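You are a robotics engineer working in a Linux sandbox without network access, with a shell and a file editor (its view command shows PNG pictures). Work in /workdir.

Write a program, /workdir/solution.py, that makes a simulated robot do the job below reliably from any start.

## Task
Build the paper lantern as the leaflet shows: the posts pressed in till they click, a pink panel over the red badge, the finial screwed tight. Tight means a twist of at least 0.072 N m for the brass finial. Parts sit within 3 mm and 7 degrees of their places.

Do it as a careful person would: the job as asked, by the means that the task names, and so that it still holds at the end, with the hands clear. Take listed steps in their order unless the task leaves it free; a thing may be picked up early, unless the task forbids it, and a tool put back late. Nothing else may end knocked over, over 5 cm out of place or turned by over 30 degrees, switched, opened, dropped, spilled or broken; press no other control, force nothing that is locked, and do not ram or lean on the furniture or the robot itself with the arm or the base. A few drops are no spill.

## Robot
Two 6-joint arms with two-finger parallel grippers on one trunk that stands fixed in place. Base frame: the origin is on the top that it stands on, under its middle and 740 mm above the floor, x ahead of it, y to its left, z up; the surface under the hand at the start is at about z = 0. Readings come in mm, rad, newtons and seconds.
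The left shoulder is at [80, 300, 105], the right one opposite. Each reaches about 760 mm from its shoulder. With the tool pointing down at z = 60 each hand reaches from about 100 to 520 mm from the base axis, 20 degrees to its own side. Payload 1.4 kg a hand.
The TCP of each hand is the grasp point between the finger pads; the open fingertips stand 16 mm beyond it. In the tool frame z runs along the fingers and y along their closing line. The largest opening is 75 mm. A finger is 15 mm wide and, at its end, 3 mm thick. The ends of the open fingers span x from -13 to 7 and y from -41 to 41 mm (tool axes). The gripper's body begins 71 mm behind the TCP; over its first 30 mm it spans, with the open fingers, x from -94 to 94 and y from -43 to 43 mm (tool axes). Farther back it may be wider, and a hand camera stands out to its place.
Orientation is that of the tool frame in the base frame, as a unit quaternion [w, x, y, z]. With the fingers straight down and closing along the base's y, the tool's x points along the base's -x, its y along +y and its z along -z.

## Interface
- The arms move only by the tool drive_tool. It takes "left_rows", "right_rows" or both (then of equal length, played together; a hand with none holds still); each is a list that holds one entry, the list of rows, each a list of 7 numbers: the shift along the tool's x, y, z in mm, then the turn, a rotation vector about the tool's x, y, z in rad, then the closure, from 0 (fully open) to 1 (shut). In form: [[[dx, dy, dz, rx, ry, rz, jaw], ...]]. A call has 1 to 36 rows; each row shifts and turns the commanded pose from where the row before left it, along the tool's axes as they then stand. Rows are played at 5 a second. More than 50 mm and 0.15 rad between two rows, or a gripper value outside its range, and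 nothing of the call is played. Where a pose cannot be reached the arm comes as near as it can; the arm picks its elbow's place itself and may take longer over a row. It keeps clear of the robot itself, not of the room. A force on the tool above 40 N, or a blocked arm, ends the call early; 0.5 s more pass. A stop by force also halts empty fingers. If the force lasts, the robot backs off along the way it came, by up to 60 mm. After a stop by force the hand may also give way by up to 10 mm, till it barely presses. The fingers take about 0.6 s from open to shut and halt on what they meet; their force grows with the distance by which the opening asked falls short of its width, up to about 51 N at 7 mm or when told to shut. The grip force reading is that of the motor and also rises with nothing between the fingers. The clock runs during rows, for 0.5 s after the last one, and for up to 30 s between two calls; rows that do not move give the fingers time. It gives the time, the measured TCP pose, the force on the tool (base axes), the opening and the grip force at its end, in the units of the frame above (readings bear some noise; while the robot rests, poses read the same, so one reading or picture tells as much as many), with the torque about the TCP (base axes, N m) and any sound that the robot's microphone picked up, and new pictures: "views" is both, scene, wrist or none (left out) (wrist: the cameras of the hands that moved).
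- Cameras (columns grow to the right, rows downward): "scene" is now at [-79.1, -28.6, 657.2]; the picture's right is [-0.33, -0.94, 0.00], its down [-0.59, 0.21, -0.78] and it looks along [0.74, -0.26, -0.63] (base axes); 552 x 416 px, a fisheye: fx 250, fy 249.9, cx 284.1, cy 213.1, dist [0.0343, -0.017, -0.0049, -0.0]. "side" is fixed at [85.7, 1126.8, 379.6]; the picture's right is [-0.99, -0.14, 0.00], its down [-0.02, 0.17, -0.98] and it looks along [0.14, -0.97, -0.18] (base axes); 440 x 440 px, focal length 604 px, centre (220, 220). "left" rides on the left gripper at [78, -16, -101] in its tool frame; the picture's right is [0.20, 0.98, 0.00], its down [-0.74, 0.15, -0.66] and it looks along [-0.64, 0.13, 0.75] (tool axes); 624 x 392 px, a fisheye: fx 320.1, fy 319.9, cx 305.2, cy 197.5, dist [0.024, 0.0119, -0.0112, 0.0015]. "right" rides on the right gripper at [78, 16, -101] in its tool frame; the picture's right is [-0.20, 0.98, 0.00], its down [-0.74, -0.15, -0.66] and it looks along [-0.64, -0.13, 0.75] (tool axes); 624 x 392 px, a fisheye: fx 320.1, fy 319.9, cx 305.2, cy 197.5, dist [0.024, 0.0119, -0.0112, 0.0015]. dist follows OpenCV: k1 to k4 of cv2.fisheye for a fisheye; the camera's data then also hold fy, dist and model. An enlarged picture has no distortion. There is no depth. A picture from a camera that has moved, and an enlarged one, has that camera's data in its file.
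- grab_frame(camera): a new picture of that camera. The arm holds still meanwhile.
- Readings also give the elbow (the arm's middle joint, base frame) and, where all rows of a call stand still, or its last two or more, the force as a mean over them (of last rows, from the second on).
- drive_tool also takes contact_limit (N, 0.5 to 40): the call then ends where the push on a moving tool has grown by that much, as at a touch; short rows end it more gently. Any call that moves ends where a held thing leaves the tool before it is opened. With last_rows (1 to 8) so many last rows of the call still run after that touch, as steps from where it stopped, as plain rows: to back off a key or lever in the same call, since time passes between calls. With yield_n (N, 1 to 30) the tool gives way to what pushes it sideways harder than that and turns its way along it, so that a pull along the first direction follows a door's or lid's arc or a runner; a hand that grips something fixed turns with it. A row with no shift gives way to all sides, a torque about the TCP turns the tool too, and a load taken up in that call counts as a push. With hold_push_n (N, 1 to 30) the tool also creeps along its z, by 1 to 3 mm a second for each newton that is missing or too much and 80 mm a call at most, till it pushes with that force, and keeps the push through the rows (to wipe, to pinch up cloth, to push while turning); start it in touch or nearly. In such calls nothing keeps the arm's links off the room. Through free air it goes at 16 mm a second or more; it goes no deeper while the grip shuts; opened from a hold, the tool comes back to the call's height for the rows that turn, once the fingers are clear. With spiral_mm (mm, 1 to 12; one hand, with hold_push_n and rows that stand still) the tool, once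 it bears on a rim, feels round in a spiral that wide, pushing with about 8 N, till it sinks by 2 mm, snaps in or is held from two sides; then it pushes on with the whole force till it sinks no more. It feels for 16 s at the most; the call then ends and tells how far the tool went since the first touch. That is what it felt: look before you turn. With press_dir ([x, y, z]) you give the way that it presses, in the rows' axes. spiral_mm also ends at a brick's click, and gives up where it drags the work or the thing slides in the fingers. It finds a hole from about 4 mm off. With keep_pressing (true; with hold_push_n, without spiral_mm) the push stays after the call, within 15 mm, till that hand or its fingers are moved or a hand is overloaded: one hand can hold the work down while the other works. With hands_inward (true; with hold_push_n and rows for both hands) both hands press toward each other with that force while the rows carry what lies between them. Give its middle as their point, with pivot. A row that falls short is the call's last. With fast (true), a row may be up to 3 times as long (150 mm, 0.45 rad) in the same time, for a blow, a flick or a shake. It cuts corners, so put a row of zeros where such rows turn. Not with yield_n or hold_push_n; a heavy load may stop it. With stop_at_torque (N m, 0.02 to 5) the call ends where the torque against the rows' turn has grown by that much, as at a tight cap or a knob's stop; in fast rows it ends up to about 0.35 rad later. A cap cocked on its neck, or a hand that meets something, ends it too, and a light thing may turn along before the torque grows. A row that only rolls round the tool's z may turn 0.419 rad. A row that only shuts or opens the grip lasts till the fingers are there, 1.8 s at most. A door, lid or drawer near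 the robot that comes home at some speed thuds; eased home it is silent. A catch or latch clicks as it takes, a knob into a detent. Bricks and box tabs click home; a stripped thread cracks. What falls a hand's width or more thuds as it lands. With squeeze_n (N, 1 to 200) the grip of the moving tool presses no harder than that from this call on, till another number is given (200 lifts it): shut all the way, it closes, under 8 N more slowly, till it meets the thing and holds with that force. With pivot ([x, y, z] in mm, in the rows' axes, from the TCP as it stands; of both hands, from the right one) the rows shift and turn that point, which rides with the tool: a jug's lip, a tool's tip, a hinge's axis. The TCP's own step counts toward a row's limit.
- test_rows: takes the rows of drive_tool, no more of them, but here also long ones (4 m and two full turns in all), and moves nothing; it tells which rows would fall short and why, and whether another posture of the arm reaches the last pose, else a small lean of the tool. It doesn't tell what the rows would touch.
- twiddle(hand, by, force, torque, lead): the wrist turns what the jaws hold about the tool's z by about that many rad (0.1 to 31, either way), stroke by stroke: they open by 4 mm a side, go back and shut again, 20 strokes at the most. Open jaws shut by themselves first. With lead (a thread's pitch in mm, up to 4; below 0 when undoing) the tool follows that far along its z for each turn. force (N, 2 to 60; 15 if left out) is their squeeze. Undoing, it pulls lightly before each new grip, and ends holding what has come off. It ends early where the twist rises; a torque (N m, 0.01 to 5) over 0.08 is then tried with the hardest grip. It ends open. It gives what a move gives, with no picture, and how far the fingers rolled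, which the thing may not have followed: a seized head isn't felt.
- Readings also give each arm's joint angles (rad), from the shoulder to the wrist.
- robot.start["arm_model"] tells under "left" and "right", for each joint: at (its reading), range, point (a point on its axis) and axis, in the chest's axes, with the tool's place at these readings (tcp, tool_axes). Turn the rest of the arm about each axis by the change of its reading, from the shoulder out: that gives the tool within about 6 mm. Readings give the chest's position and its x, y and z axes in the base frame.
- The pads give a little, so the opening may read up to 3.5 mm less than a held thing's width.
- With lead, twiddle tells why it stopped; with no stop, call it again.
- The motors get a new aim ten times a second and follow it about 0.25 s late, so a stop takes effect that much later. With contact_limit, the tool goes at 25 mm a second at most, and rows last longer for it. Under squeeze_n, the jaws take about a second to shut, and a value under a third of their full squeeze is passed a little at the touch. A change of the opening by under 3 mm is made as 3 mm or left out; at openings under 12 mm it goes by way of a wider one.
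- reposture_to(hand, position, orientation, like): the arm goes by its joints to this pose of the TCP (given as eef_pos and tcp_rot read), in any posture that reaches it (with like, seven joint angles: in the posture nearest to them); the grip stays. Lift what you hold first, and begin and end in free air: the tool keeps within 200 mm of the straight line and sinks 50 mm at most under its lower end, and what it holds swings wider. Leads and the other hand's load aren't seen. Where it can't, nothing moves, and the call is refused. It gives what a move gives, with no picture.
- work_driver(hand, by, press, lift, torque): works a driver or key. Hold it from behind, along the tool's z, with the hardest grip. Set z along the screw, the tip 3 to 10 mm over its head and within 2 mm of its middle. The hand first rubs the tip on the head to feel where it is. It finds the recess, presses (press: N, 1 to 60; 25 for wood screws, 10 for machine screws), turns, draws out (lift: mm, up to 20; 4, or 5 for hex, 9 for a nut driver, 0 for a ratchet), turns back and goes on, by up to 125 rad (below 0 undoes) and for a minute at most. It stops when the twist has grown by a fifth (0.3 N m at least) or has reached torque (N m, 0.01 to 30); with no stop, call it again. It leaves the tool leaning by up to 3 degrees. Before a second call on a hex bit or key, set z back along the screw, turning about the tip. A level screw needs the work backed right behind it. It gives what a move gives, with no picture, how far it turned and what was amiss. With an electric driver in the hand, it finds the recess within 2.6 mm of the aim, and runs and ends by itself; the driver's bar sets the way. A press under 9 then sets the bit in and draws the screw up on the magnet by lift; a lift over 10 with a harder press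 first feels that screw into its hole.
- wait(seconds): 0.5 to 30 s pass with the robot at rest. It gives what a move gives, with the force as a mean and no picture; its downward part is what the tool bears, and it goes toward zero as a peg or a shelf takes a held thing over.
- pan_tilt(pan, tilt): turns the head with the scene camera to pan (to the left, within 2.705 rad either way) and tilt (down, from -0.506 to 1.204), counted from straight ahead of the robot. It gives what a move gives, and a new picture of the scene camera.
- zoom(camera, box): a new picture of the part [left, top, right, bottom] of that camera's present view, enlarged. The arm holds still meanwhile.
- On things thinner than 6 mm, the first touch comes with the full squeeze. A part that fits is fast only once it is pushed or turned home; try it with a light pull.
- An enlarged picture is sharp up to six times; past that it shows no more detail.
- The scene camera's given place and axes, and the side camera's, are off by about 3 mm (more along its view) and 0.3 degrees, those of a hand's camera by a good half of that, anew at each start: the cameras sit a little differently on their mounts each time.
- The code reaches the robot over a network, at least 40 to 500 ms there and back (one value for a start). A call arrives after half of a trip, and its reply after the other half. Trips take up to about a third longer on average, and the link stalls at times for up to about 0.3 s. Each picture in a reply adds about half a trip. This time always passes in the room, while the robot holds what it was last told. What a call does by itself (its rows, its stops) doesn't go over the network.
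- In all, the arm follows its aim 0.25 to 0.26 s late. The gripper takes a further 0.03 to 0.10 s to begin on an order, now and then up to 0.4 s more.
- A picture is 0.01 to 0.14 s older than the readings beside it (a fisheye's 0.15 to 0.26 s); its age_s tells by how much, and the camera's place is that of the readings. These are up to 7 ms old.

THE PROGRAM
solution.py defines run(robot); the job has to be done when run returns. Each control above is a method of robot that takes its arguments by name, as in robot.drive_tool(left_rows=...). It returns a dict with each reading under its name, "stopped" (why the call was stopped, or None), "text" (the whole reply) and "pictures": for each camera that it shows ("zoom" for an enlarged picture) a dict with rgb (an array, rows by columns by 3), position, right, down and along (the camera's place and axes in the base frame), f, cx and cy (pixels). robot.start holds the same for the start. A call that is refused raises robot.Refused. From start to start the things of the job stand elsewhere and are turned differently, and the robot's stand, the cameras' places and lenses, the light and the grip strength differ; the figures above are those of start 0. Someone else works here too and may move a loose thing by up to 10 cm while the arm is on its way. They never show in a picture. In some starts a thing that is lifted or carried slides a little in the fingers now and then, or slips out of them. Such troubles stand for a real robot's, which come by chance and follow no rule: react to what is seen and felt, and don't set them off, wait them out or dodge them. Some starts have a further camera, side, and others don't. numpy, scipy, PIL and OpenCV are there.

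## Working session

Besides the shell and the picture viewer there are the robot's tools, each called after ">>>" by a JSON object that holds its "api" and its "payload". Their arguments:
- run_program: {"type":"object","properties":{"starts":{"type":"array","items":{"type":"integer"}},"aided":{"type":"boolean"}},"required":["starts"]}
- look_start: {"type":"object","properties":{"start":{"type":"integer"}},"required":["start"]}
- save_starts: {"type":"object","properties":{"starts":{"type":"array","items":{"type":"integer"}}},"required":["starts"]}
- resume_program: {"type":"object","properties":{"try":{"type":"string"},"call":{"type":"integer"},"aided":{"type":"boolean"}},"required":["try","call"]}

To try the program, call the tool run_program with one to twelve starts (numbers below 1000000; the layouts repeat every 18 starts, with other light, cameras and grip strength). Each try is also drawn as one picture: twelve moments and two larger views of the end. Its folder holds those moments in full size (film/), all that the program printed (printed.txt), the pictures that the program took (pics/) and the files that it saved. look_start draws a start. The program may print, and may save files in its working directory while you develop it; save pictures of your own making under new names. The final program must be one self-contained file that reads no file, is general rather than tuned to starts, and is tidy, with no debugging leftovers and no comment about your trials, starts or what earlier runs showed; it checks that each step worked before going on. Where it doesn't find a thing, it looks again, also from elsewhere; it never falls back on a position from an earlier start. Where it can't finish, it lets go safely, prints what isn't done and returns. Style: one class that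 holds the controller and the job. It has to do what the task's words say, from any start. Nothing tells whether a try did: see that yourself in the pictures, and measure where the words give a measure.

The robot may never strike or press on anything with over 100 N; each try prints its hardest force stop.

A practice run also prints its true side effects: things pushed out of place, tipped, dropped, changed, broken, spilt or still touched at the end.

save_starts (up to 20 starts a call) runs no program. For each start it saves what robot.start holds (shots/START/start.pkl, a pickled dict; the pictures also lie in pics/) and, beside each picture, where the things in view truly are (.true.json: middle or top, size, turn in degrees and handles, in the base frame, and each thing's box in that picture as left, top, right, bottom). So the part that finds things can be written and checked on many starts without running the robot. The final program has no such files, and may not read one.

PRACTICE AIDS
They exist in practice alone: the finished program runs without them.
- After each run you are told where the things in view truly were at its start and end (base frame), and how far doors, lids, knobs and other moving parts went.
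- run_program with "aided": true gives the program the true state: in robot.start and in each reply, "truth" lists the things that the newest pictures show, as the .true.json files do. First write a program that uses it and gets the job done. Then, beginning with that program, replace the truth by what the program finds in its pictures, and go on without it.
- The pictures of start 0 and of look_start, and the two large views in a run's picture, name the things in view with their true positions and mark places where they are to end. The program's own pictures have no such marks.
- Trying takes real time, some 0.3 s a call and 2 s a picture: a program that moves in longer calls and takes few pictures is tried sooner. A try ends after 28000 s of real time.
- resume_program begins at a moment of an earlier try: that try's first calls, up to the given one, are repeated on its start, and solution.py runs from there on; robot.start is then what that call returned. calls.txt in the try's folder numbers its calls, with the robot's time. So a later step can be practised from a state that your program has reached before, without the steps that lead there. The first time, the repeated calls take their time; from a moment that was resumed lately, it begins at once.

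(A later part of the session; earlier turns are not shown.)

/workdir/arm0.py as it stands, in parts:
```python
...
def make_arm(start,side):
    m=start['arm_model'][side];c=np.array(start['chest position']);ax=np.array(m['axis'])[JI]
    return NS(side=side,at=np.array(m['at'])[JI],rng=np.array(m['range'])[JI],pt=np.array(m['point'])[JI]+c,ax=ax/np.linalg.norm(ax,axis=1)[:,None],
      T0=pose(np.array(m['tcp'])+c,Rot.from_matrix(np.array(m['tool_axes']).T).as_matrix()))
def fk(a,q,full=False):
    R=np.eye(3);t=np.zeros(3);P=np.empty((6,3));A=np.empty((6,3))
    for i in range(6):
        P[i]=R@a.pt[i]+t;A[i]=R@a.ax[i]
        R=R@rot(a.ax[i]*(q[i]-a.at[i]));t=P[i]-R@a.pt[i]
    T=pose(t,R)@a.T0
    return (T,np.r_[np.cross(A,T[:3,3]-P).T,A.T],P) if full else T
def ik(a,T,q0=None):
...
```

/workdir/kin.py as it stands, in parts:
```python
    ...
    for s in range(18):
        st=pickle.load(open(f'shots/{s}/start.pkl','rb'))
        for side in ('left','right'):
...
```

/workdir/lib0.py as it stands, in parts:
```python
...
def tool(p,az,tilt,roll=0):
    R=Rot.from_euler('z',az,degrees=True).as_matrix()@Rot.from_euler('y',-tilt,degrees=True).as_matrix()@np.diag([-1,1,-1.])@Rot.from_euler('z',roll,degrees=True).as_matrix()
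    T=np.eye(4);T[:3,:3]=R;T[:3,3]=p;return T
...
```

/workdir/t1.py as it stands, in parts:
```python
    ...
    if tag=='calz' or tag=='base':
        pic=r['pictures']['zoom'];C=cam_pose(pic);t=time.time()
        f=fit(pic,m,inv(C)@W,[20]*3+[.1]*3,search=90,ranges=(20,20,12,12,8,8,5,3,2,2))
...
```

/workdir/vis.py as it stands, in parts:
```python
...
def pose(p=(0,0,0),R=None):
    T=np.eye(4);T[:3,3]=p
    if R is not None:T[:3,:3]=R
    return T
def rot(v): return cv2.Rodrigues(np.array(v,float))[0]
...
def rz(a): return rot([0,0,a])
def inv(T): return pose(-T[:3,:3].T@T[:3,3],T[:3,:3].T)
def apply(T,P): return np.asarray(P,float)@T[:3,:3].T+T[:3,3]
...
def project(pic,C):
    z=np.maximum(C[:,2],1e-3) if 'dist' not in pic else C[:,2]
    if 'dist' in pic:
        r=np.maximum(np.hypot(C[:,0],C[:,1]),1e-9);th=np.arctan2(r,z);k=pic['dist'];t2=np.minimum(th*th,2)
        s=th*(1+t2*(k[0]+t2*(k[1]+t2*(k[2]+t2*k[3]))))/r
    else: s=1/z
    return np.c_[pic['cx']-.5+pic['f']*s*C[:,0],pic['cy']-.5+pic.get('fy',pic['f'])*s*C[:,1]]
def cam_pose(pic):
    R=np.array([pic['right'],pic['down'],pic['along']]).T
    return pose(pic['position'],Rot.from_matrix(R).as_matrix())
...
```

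View /workdir/tmp/a.png

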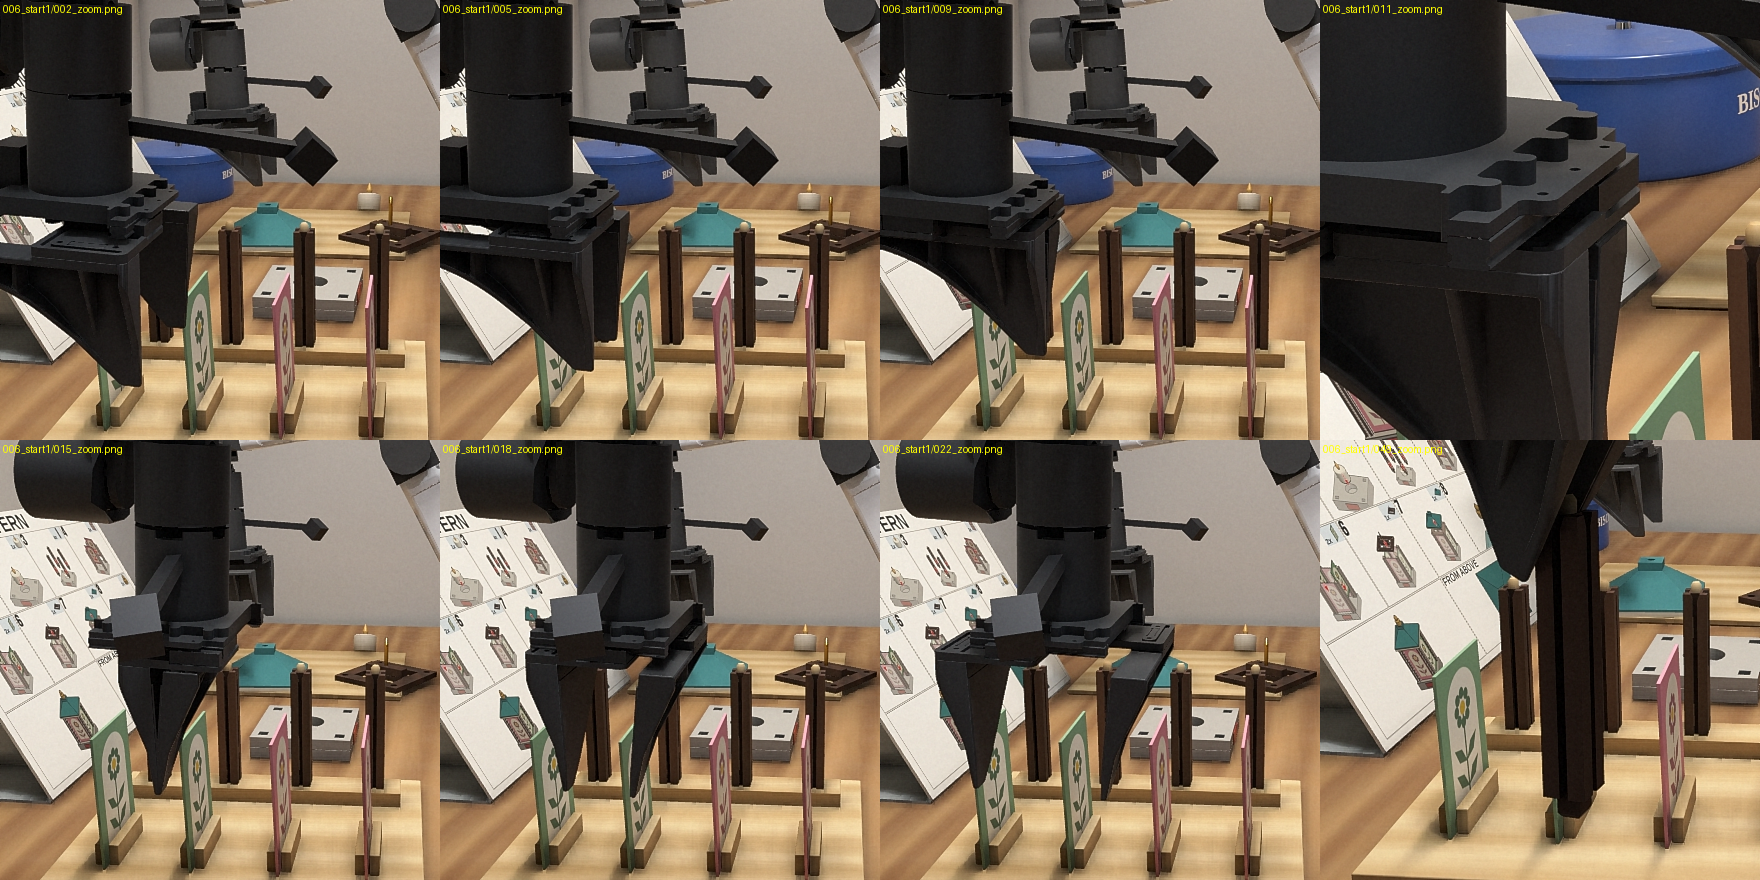

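View /workdir/tmp/b.png

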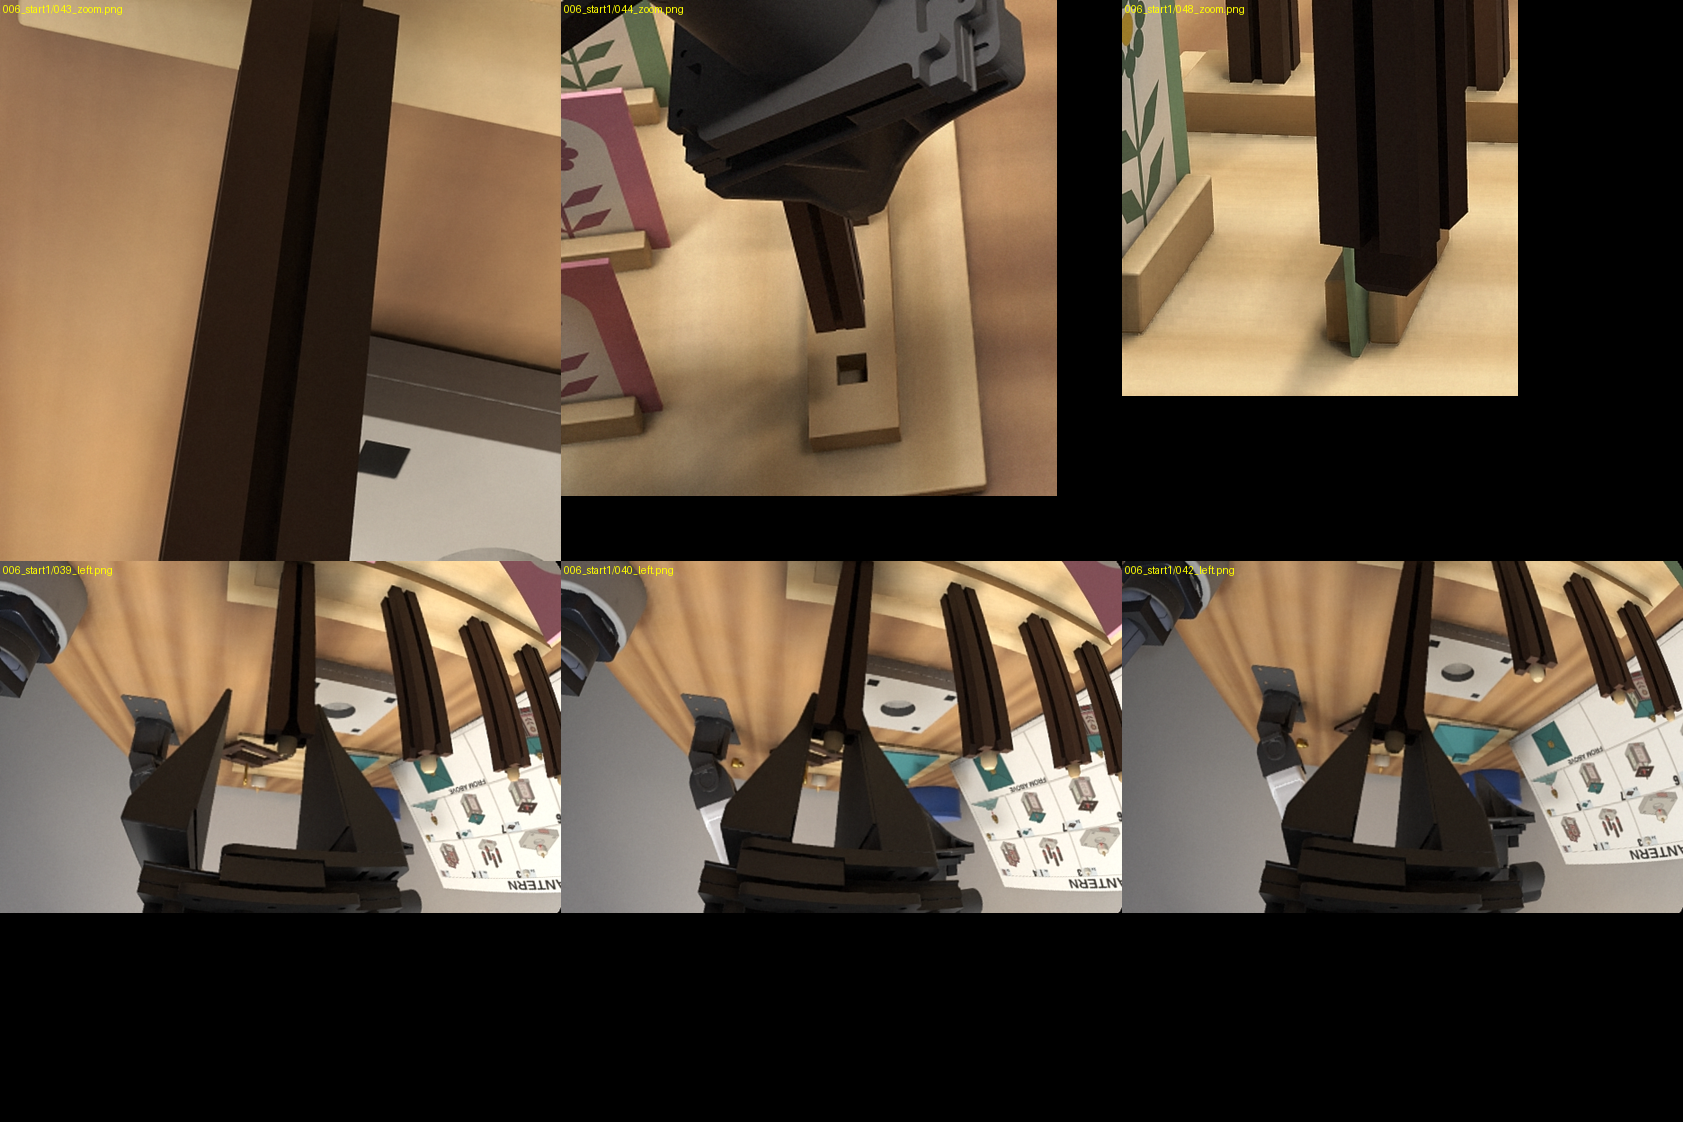

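```bash
cd /workdir
cat > t3.py <<'EOF'
from vis import *
import pickle
def top(pic,z,x0=-100,x1=850,y0=-950,y1=950,s=2.0):
    X,Y=np.meshgrid(np.arange(x1,x0,-s),np.arange(y1,y0,-s),indexing='ij')
    u=project(pic,apply(inv(cam_pose(pic)),np.c_[X.ravel(),Y.ravel(),np.full(X.size,z)])).astype(np.float32)
    im=cv2.remap(pic['rgb'],u[:,0].reshape(X.shape),u[:,1].reshape(X.shape),cv2.INTER_CUBIC)
    for x in range(0,x1,100):
        cv2.line(im,(0,int((x1-x)/s)),(2000,int((x1-x)/s)),(0,255,255),1);cv2.putText(im,str(x),(0,int((x1-x)/s)),0,.4,(255,255,255))
    for y in range(-900,y1,100):
        cv2.line(im,(int((y1-y)/s),0),(int((y1-y)/s),2000),(0,255,255),1);cv2.putText(im,str(y),(int((y1-y)/s),10),0,.4,(255,255,255))
    return im
ims=[top(pickle.load(open(f'shots/{s}/start.pkl','rb'))['pictures']['scene'],0) for s in (0,9,16,5)]
cv2.imwrite('tmp/a.png',np.vstack([np.hstack(ims[:2]),np.hstack(ims[2:])])[...,::-1])
EOF
python3 t3.py
```

```text
(no output)
```

View /workdir/tmp/a.png

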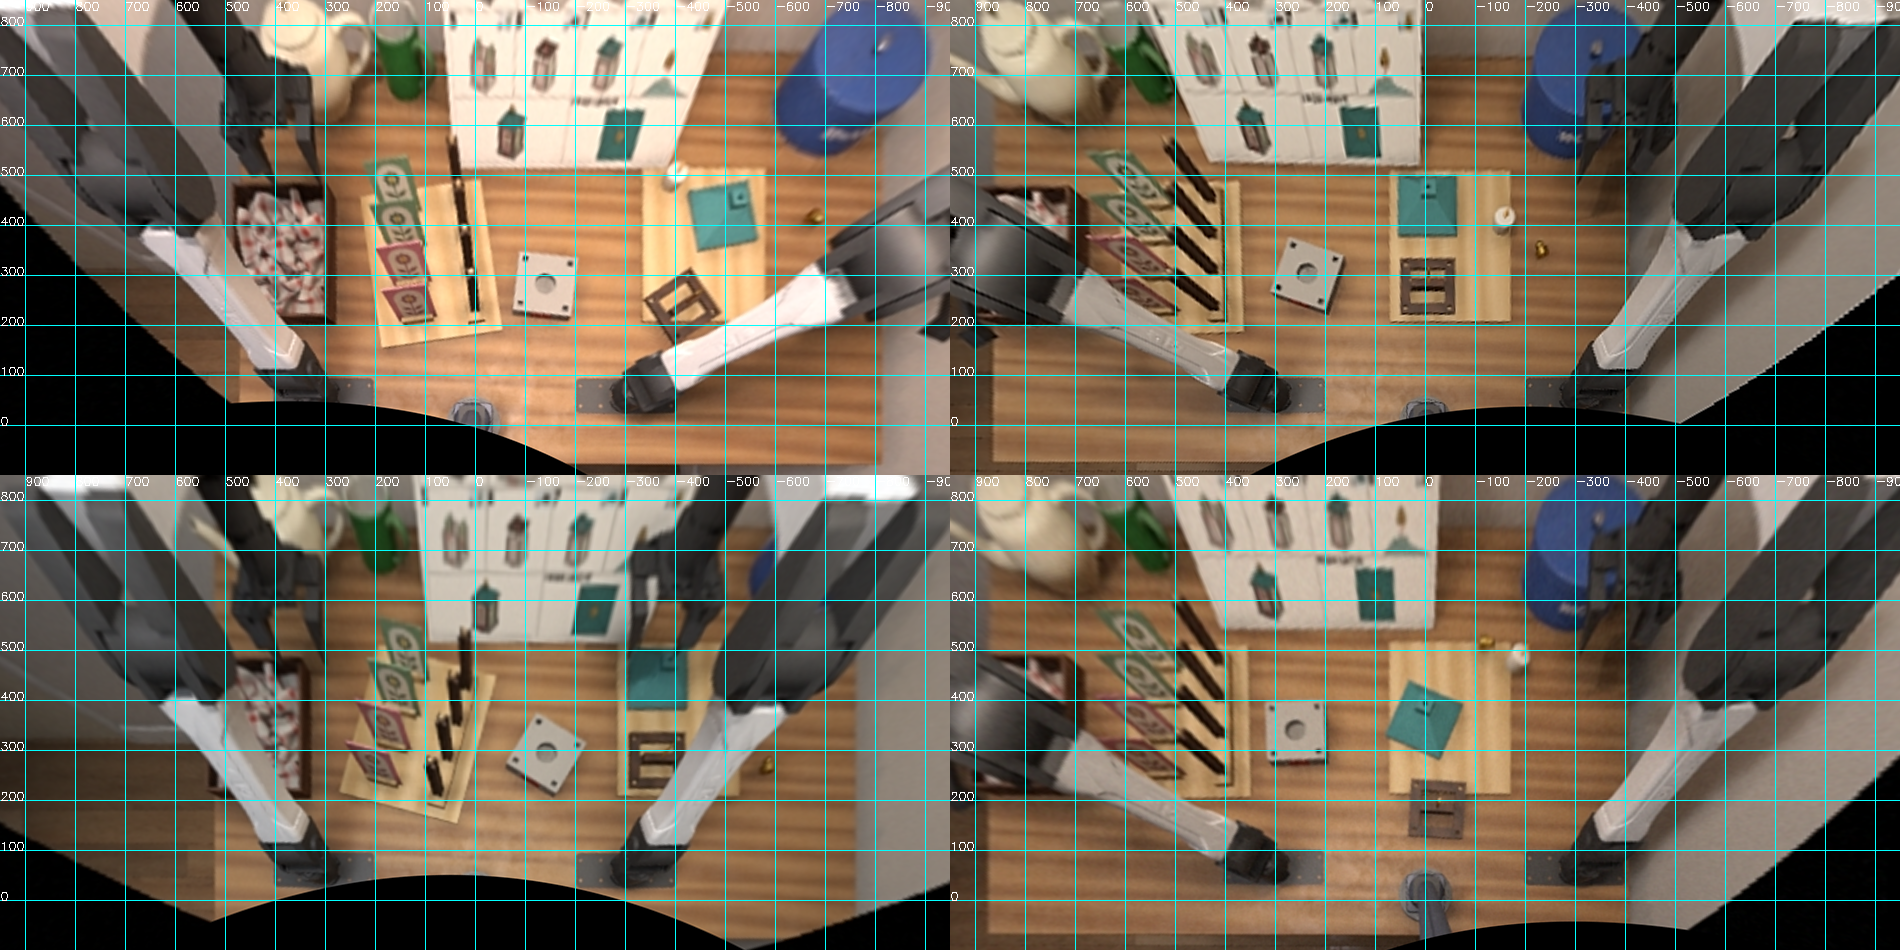

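```bash
cd /workdir; cat >> t3.py <<'EOF'
ims=[top(pickle.load(open(f'shots/{s}/start.pkl','rb'))['pictures']['scene'],-740,x0=-700,x1=300,y0=-1100,y1=-300,s=2) for s in (15,7,12)]
cv2.imwrite('tmp/a.png',np.hstack(ims)[...,::-1])
from scipy.optimize import least_squares
# leaflet corners from start 0 scene zoom + side
import json
from PIL import Image
p=json.load(open('runs/002_start0/pics/001_zoom.json'));C=cam_pose(p)
def ray(u):
    d=C[:3,:3]@np.array([(u[0]/1.3-p['cx'])/p['f'],(u[1]/1.3-p['cy'])/p['f'],1]);return d
bl=ray((171,666));bl=C[:3,3]-bl*C[2,3]/bl[2];print(bl)
d=ray((53,249));t=(bl[1]-C[1,3])/d[1];print(C[:3,3]+t*d)
d=ray((635,156));br=ray((689,535));br=C[:3,3]-br*C[2,3]/br[2];print(br);t=(br[1]-C[1,3])/d[1];print(C[:3,3]+t*d)
EOF
python3 t3.py
```

```text
[517.53568376  28.99040362   0.        ]
[534.92245778  28.99040362 333.55946199]
[ 515.61166177 -382.17709549    0.        ]
[ 663.83994479 -382.17709549  265.13344762]
```

View /workdir/tmp/a.png

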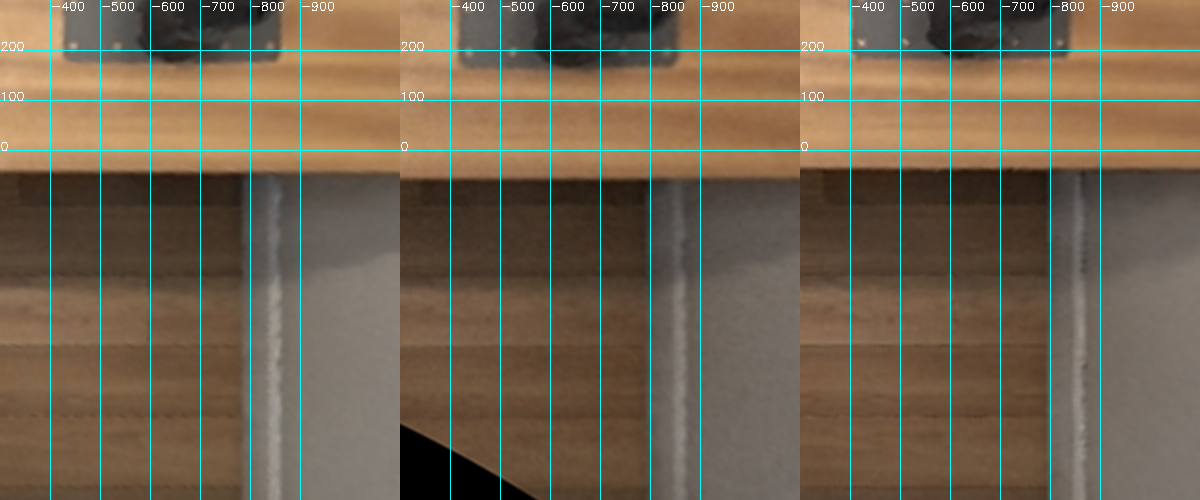

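```bash
cd /workdir
cat > t4.py <<'EOF'
exec(open('vis.py').read());exec(open('lib0.py').read());exec(open('arm0.py').read())
import json,glob
def truth(s):
    th={}
    for f in sorted(glob.glob(f'shots/{s}/pics/*.true.json')):
        for t in json.load(open(f))['things']: th[(t['name'],tuple(t.get('centre',[])))]=t
    return list(th.values())
def aik(a,T):
    """closed form"""
    out=[]
    w=apply(T,[-44,0,-166.25]);d=w[:2]-a.pt[0,:2];az=np.arctan2(d[1],d[0])
    R=rz(-az)@T[:3,:3];z=R[:,2]
    lat=np.arcsin(np.clip(z[1],-1,1));th=np.arctan2(z[0],z[2])
    Ry=rot([0,th,0]);R5=Ry@rot([-lat,0,0]);Rr=R5.T@R;roll=np.arctan2(Rr[1,0],Rr[0,0])
    j4=np.array([np.hypot(*d)-20,0,w[2]-105])-Ry@np.array([0,0,74.])
    L1,L2=264,np.hypot(245,60);D=np.hypot(j4[0],j4[2]);c=(D*D-L1*L1-L2*L2)/(2*L1*L2)
    if abs(c)>1:return None
    e=np.arccos(c);q2=np.arctan2(j4[0],j4[2])-np.arctan2(L2*np.sin(e),L1+L2*c);q3=e+np.arctan2(60,245)
    return np.array([az*a.ax[0,2],q2,q3,th-q2-q3,np.pi/2+lat*a.ax[0,2]*-1,roll*a.ax[0,2]])
if __name__=='__main__':
    st=pickle.load(open('shots/0/start.pkl','rb'))
    for side in ('left','right'):
        a=make_arm(st,side)
        for q in ([.3,.2,1.5,.8,1.2,.5],[-.7,-.3,1.9,.3,2.2,-1.]):
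            print(q,aik(a,fk(a,np.array(q))))
EOF
python3 t4.py
```

```text
[0.3, 0.2, 1.5, 0.8, 1.2, 0.5] [0.3 0.2 1.5 0.8 1.2 0.5]
[-0.7, -0.3, 1.9, 0.3, 2.2, -1.0] [-0.7 -0.3  1.9  0.3  2.2 -1. ]
[0.3, 0.2, 1.5, 0.8, 1.2, 0.5] [0.3 0.2 1.5 0.8 1.2 0.5]
[-0.7, -0.3, 1.9, 0.3, 2.2, -1.0] [-0.7 -0.3  1.9  0.3  2.2 -1. ]
```

```bash
cd /workdir; cat > t5.py <<'EOF'
from t4 import *
st=pickle.load(open('shots/0/start.pkl','rb'))
A={s:make_arm(st,s) for s in ('left','right')}
def margin(side,p,az,t):
    q=aik(A[side],tool(p,az,t))
    if q is None:return -1
    return min(1.536-abs(q[3]),(q[2]-.55),q[4]-.25,2.89-q[4],2.0-abs(q[5]),q[1]+1.2,2.9-q[2])
def best(side,picks,places,tmax=62,tmin=-15):
    b=(-1,0)
    for t in range(tmin,tmax,3):
        m1=max(min(margin(side,p,az,t) for p in ps) for ps,az in picks)
        m2=max(min(margin(side,p,az,t) for p in ps) for ps,az in places)
        m=min(m1,m2)
        if m>0.07:return (m,t)
    return b
for s in range(18):
    th=truth(s);B=[t for t in th if t['name']=='lantern base'][0];P=sorted([t for t in th if t['name']=='lantern panel'],key=lambda t:t['centre'][0])
    F=[t for t in th if t['name']=='top frame'][0]
    print(s,B['centre'][:2],B['yaw'])
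    for yaw in sorted([B['yaw'],-135,-120,-105,-90,-75,-60,-45]):
        W=pose([*B['centre'][:2],0],rz(np.radians(yaw)));o=''
        for k,pn in enumerate(P):
            c=apply(W,[[0,-43,0],[0,43,0],[43,0,0],[-43,0,0]][k]);az=yaw+(0 if k<2 else 90)
            o+=' |'
            for side in A:
                m,t=best(side,[([[*pn['centre'][:2],z] for z in (105,140)],pn['yaw']+d) for d in (0,180)],[([[*c[:2],z] for z in (125,243)],az+d) for d in (0,180)])
                o+=' %s%3s'%(side[0],t if m>0 else '-')
        o+=' | frame'
        for side in A:
            m,t=best(side,[([[*F['centre'][:2],z] for z in (25,80)],F['yaw']+d) for d in (0,180)],[([[*B['centre'][:2],z] for z in (155,180)],yaw+d) for d in (0,180)],40)
            o+=' %s%3s'%(side[0],t if m>0 else '-')
        if s in (0,3,4,8,9,10,16,17) or yaw==B['yaw']:print('   ',yaw,o)
EOF
python3 t5.py
```

```text
0 [268.0, -136.0] -97.0
    -135  | l  - r 21 | l  - r 21 | l 42 r  - | l 36 r  - | frame l  - r  6
    -120  | l 45 r 21 | l  - r 24 | l 48 r  - | l 36 r  - | frame l  - r  6
    -105  | l 36 r 24 | l 54 r 30 | l 60 r 36 | l 39 r 51 | frame l  - r  6
    -97.0  | l 36 r 27 | l 48 r 33 | l  - r 33 | l 45 r 51 | frame l  - r  9
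    -90  | l 36 r 33 | l 45 r 42 | l  - r 33 | l 57 r 51 | frame l  - r  9
    -75  | l 36 r  - | l 39 r  - | l  - r 33 | l  - r 51 | frame l  - r 15
    -60  | l 39 r  - | l 36 r  - | l  - r 33 | l  - r 51 | frame l  - r  -
    -45  | l 42 r  - | l 36 r  - | l  - r 33 | l  - r 51 | frame l  - r  -
1 [309.0, -114.0] -90.0
    -90.0  | l 36 r 33 | l 48 r 42 | l  - r 39 | l 48 r 54 | frame l  - r 12
    -90  | l 36 r 33 | l 48 r 42 | l  - r 39 | l 48 r 54 | frame l  - r 12
2 [267.0, -99.0] -89.0
    -89.0  | l 30 r 30 | l 39 r 39 | l  - r 48 | l  - r 60 | frame l  - r  9
3 [307.0, 212.0] -92.0
    -135  | l  - r  - | l  - r  - | l 21 r  - | l 24 r  - | frame l 12 r  -
    -120  | l  - r  - | l  - r  - | l 21 r  - | l 21 r  - | frame l  - r  -
    -105  | l  - r  - | l  - r  - | l 21 r  - | l 21 r  - | frame l  - r  -
    -92.0  | l  - r  - | l  - r  - | l 24 r  - | l 21 r  - | frame l 21 r  -
    -90  | l  - r  - | l  - r  - | l 24 r  - | l 21 r  - | frame l 18 r  -
    -75  | l 42 r  - | l 51 r  - | l 27 r  - | l 24 r  - | frame l  9 r  -
    -60  | l 27 r  - | l 30 r  - | l 39 r  - | l 33 r  - | frame l  9 r  -
    -45  | l 21 r  - | l 24 r  - | l  - r  - | l  - r  - | frame l  6 r  -
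4 [277.0, -168.0] -82.0
    -135  | l  - r 21 | l  - r 24 | l 48 r  - | l 42 r  - | frame l  - r  6
    -120  | l 51 r 24 | l  - r 27 | l 57 r  - | l 42 r  - | frame l  - r  6
    -105  | l 45 r 30 | l 60 r 33 | l  - r 30 | l 48 r 42 | frame l  - r  9
    -90  | l 42 r  - | l 51 r  - | l  - r 30 | l  - r 42 | frame l  - r  9
    -82.0  | l 42 r  - | l 48 r  - | l  - r 30 | l  - r 42 | frame l  - r 15
    -75  | l 42 r  - | l 45 r  - | l  - r 30 | l  - r 42 | frame l  - r  -
    -60  | l 45 r  - | l 42 r  - | l  - r 30 | l  - r 42 | frame l  - r  -
    -45  | l 48 r  - | l 42 r  - | l  - r 30 | l  - r 42 | frame l  - r  -
5 [317.0, 249.0] -88.0
    -88.0  | l  - r  - | l  - r  - | l 21 r  - | l 21 r  - | frame l  - r  -
6 [272.0, -164.0] -75.0
    -75.0  | l 42 r  - | l 45 r  - | l  - r 33 | l  - r 45 | frame l  - r 24
    -75  | l 42 r  - | l 45 r  - | l  - r 33 | l  - r 45 | frame l  - r 24
7 [278.0, -99.0] -76.0
    -76.0  | l 30 r  - | l 36 r  - | l  - r 45 | l  - r 57 | frame l  - r 12
8 [313.0, 245.0] -62.0
    -135  | l  - r  - | l  - r  - | l 24 r  - | l 27 r  - | frame l  9 r  -
    -120  | l  - r  - | l  - r  - | l 21 r  - | l 24 r  - | frame l 21 r  -
    -105  | l  - r  - | l  - r  - | l 21 r  - | l 24 r  - | frame l  - r  -
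    -90  | l  - r  - | l  - r  - | l 21 r  - | l 24 r  - | frame l  - r  -
    -75  | l  - r  - | l  - r  - | l 24 r  - | l 24 r  - | frame l 12 r  -
    -62.0  | l 33 r  - | l 39 r  - | l 30 r  - | l 27 r  - | frame l  9 r  -
    -60  | l 30 r  - | l 36 r  - | l 33 r  - | l 27 r  - | frame l  9 r  -
    -45  | l 24 r  - | l 27 r  - | l  - r  - | l  - r  - | frame l  6 r  -
9 [289.0, 228.0] -109.0
    -135  | l  - r  - | l  - r  - | l 24 r  - | l 27 r  - | frame l 12 r  -
    -120  | l  - r  - | l  - r  - | l 21 r  - | l 24 r  - | frame l  - r  -
    -109.0  | l  - r  - | l  - r  - | l 21 r  - | l 21 r  - | frame l  - r  -
    -105  | l  - r  - | l  - r  - | l 21 r  - | l 21 r  - | frame l  - r  -
    -90  | l  - r  - | l  - r  - | l 24 r  - | l 21 r  - | frame l  - r  -
    -75  | l  - r  - | l  - r  - | l 27 r  - | l 24 r  - | frame l  9 r  -
    -60  | l 30 r  - | l 33 r  - | l 39 r  - | l 33 r  - | frame l  9 r  -
    -45  | l 24 r  - | l 27 r  - | l  - r  - | l  - r  - | frame l  6 r  -
10 [316.0, -50.0] -96.0
    -135  | l  - r 39 | l  - r 45 | l 30 r  - | l 27 r  - | frame l  - r 12
    -120  | l  - r 39 | l  - r 45 | l 36 r  - | l 27 r  - | frame l  - r 12
    -105  | l 36 r 39 | l  - r 45 | l  - r 54 | l 30 r  - | frame l  - r 12
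    -96.0  | l 33 r 39 | l  - r 45 | l  - r 54 | l 33 r  - | frame l  - r 12
    -90  | l 30 r 39 | l  - r 45 | l  - r 54 | l 36 r  - | frame l  - r 15
    -75  | l 27 r 39 | l 33 r 57 | l  - r 54 | l  - r  - | frame l  - r 18
    -60  | l 30 r  - | l 30 r  - | l  - r 54 | l  - r  - | frame l  - r  -
    -45  | l 30 r  - | l 27 r  - | l  - r 54 | l  - r  - | frame l  - r  -
11 [305.0, -133.0] -115.0
    -115.0  | l 45 r 24 | l  - r 30 | l 54 r 42 | l 39 r 54 | frame l  - r  9
12 [263.0, -133.0] -101.0
    -101.0  | l 36 r 30 | l  - r 33 | l  - r 42 | l 42 r 51 | frame l  - r  6
13 [315.0, -158.0] -98.0
    -98.0  | l 45 r 33 | l 60 r 42 | l  - r 36 | l 51 r 54 | frame l  - r  9
14 [318.0, -149.0] -108.0
    -108.0  | l 48 r 24 | l  - r 30 | l 60 r 36 | l 45 r 48 | frame l  - r  9
15 [303.0, -81.0] -65.0
    -65.0  | l 30 r  - | l 33 r  - | l  - r 48 | l  - r 57 | frame l  - r 27
16 [279.0, -136.0] -121.0
    -135  | l  - r 27 | l  - r 30 | l  - r  - | l  - r  - | frame l  - r  6
    -121.0  | l  - r 27 | l  - r 30 | l  - r  - | l  - r  - | frame l  - r  6
    -120  | l  - r 27 | l  - r 30 | l  - r  - | l  - r  - | frame l  - r  6
    -105  | l 39 r 27 | l  - r 30 | l  - r 33 | l  - r 42 | frame l  - r  9
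    -90  | l 36 r 36 | l  - r 42 | l  - r 33 | l  - r 42 | frame l  - r  9
    -75  | l 36 r  - | l  - r  - | l  - r 33 | l  - r 42 | frame l  - r 15
    -60  | l 39 r  - | l 39 r  - | l  - r 33 | l  - r 42 | frame l  - r  -
    -45  | l  - r  - | l 36 r  - | l  - r 33 | l  - r 42 | frame l  - r  -
17 [269.0, -60.0] -128.0
    -135  | l  - r 33 | l  - r 39 | l 30 r  - | l 27 r  - | frame l  - r  9
    -128.0  | l  - r 33 | l  - r 39 | l 33 r  - | l 27 r  - | frame l  - r  9
    -120  | l 42 r 33 | l  - r 39 | l 33 r  - | l 27 r  - | frame l  - r  9
    -105  | l 30 r 33 | l 42 r 39 | l 42 r  - | l 30 r  - | frame l  - r  9
    -90  | l 27 r 33 | l 33 r 39 | l  - r 48 | l 42 r 60 | frame l  - r  9
    -75  | l 27 r 36 | l 30 r 45 | l  - r 48 | l  - r 60 | frame l  - r 12
    -60  | l 27 r  - | l 27 r  - | l  - r 48 | l  - r 60 | frame l  - r 21
    -45  | l 30 r  - | l 27 r  - | l  - r 48 | l  - r 60 | frame l  - r  -
```

```bash
cd /workdir; ls; wc -l *.py
```

```text
arm0.py
kin.py
lib0.py
mont.py
pics
runs
shots
solution.py
start0
t1.py
t2.py
t3.py
t4.py
t5.py
tmp
vis.py
   25 arm0.py
   55 kin.py
   47 lib0.py
   14 mont.py
  243 solution.py
   29 t1.py
   15 t2.py
   25 t3.py
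   25 t4.py
   32 t5.py
  137 vis.py
  647 total
```

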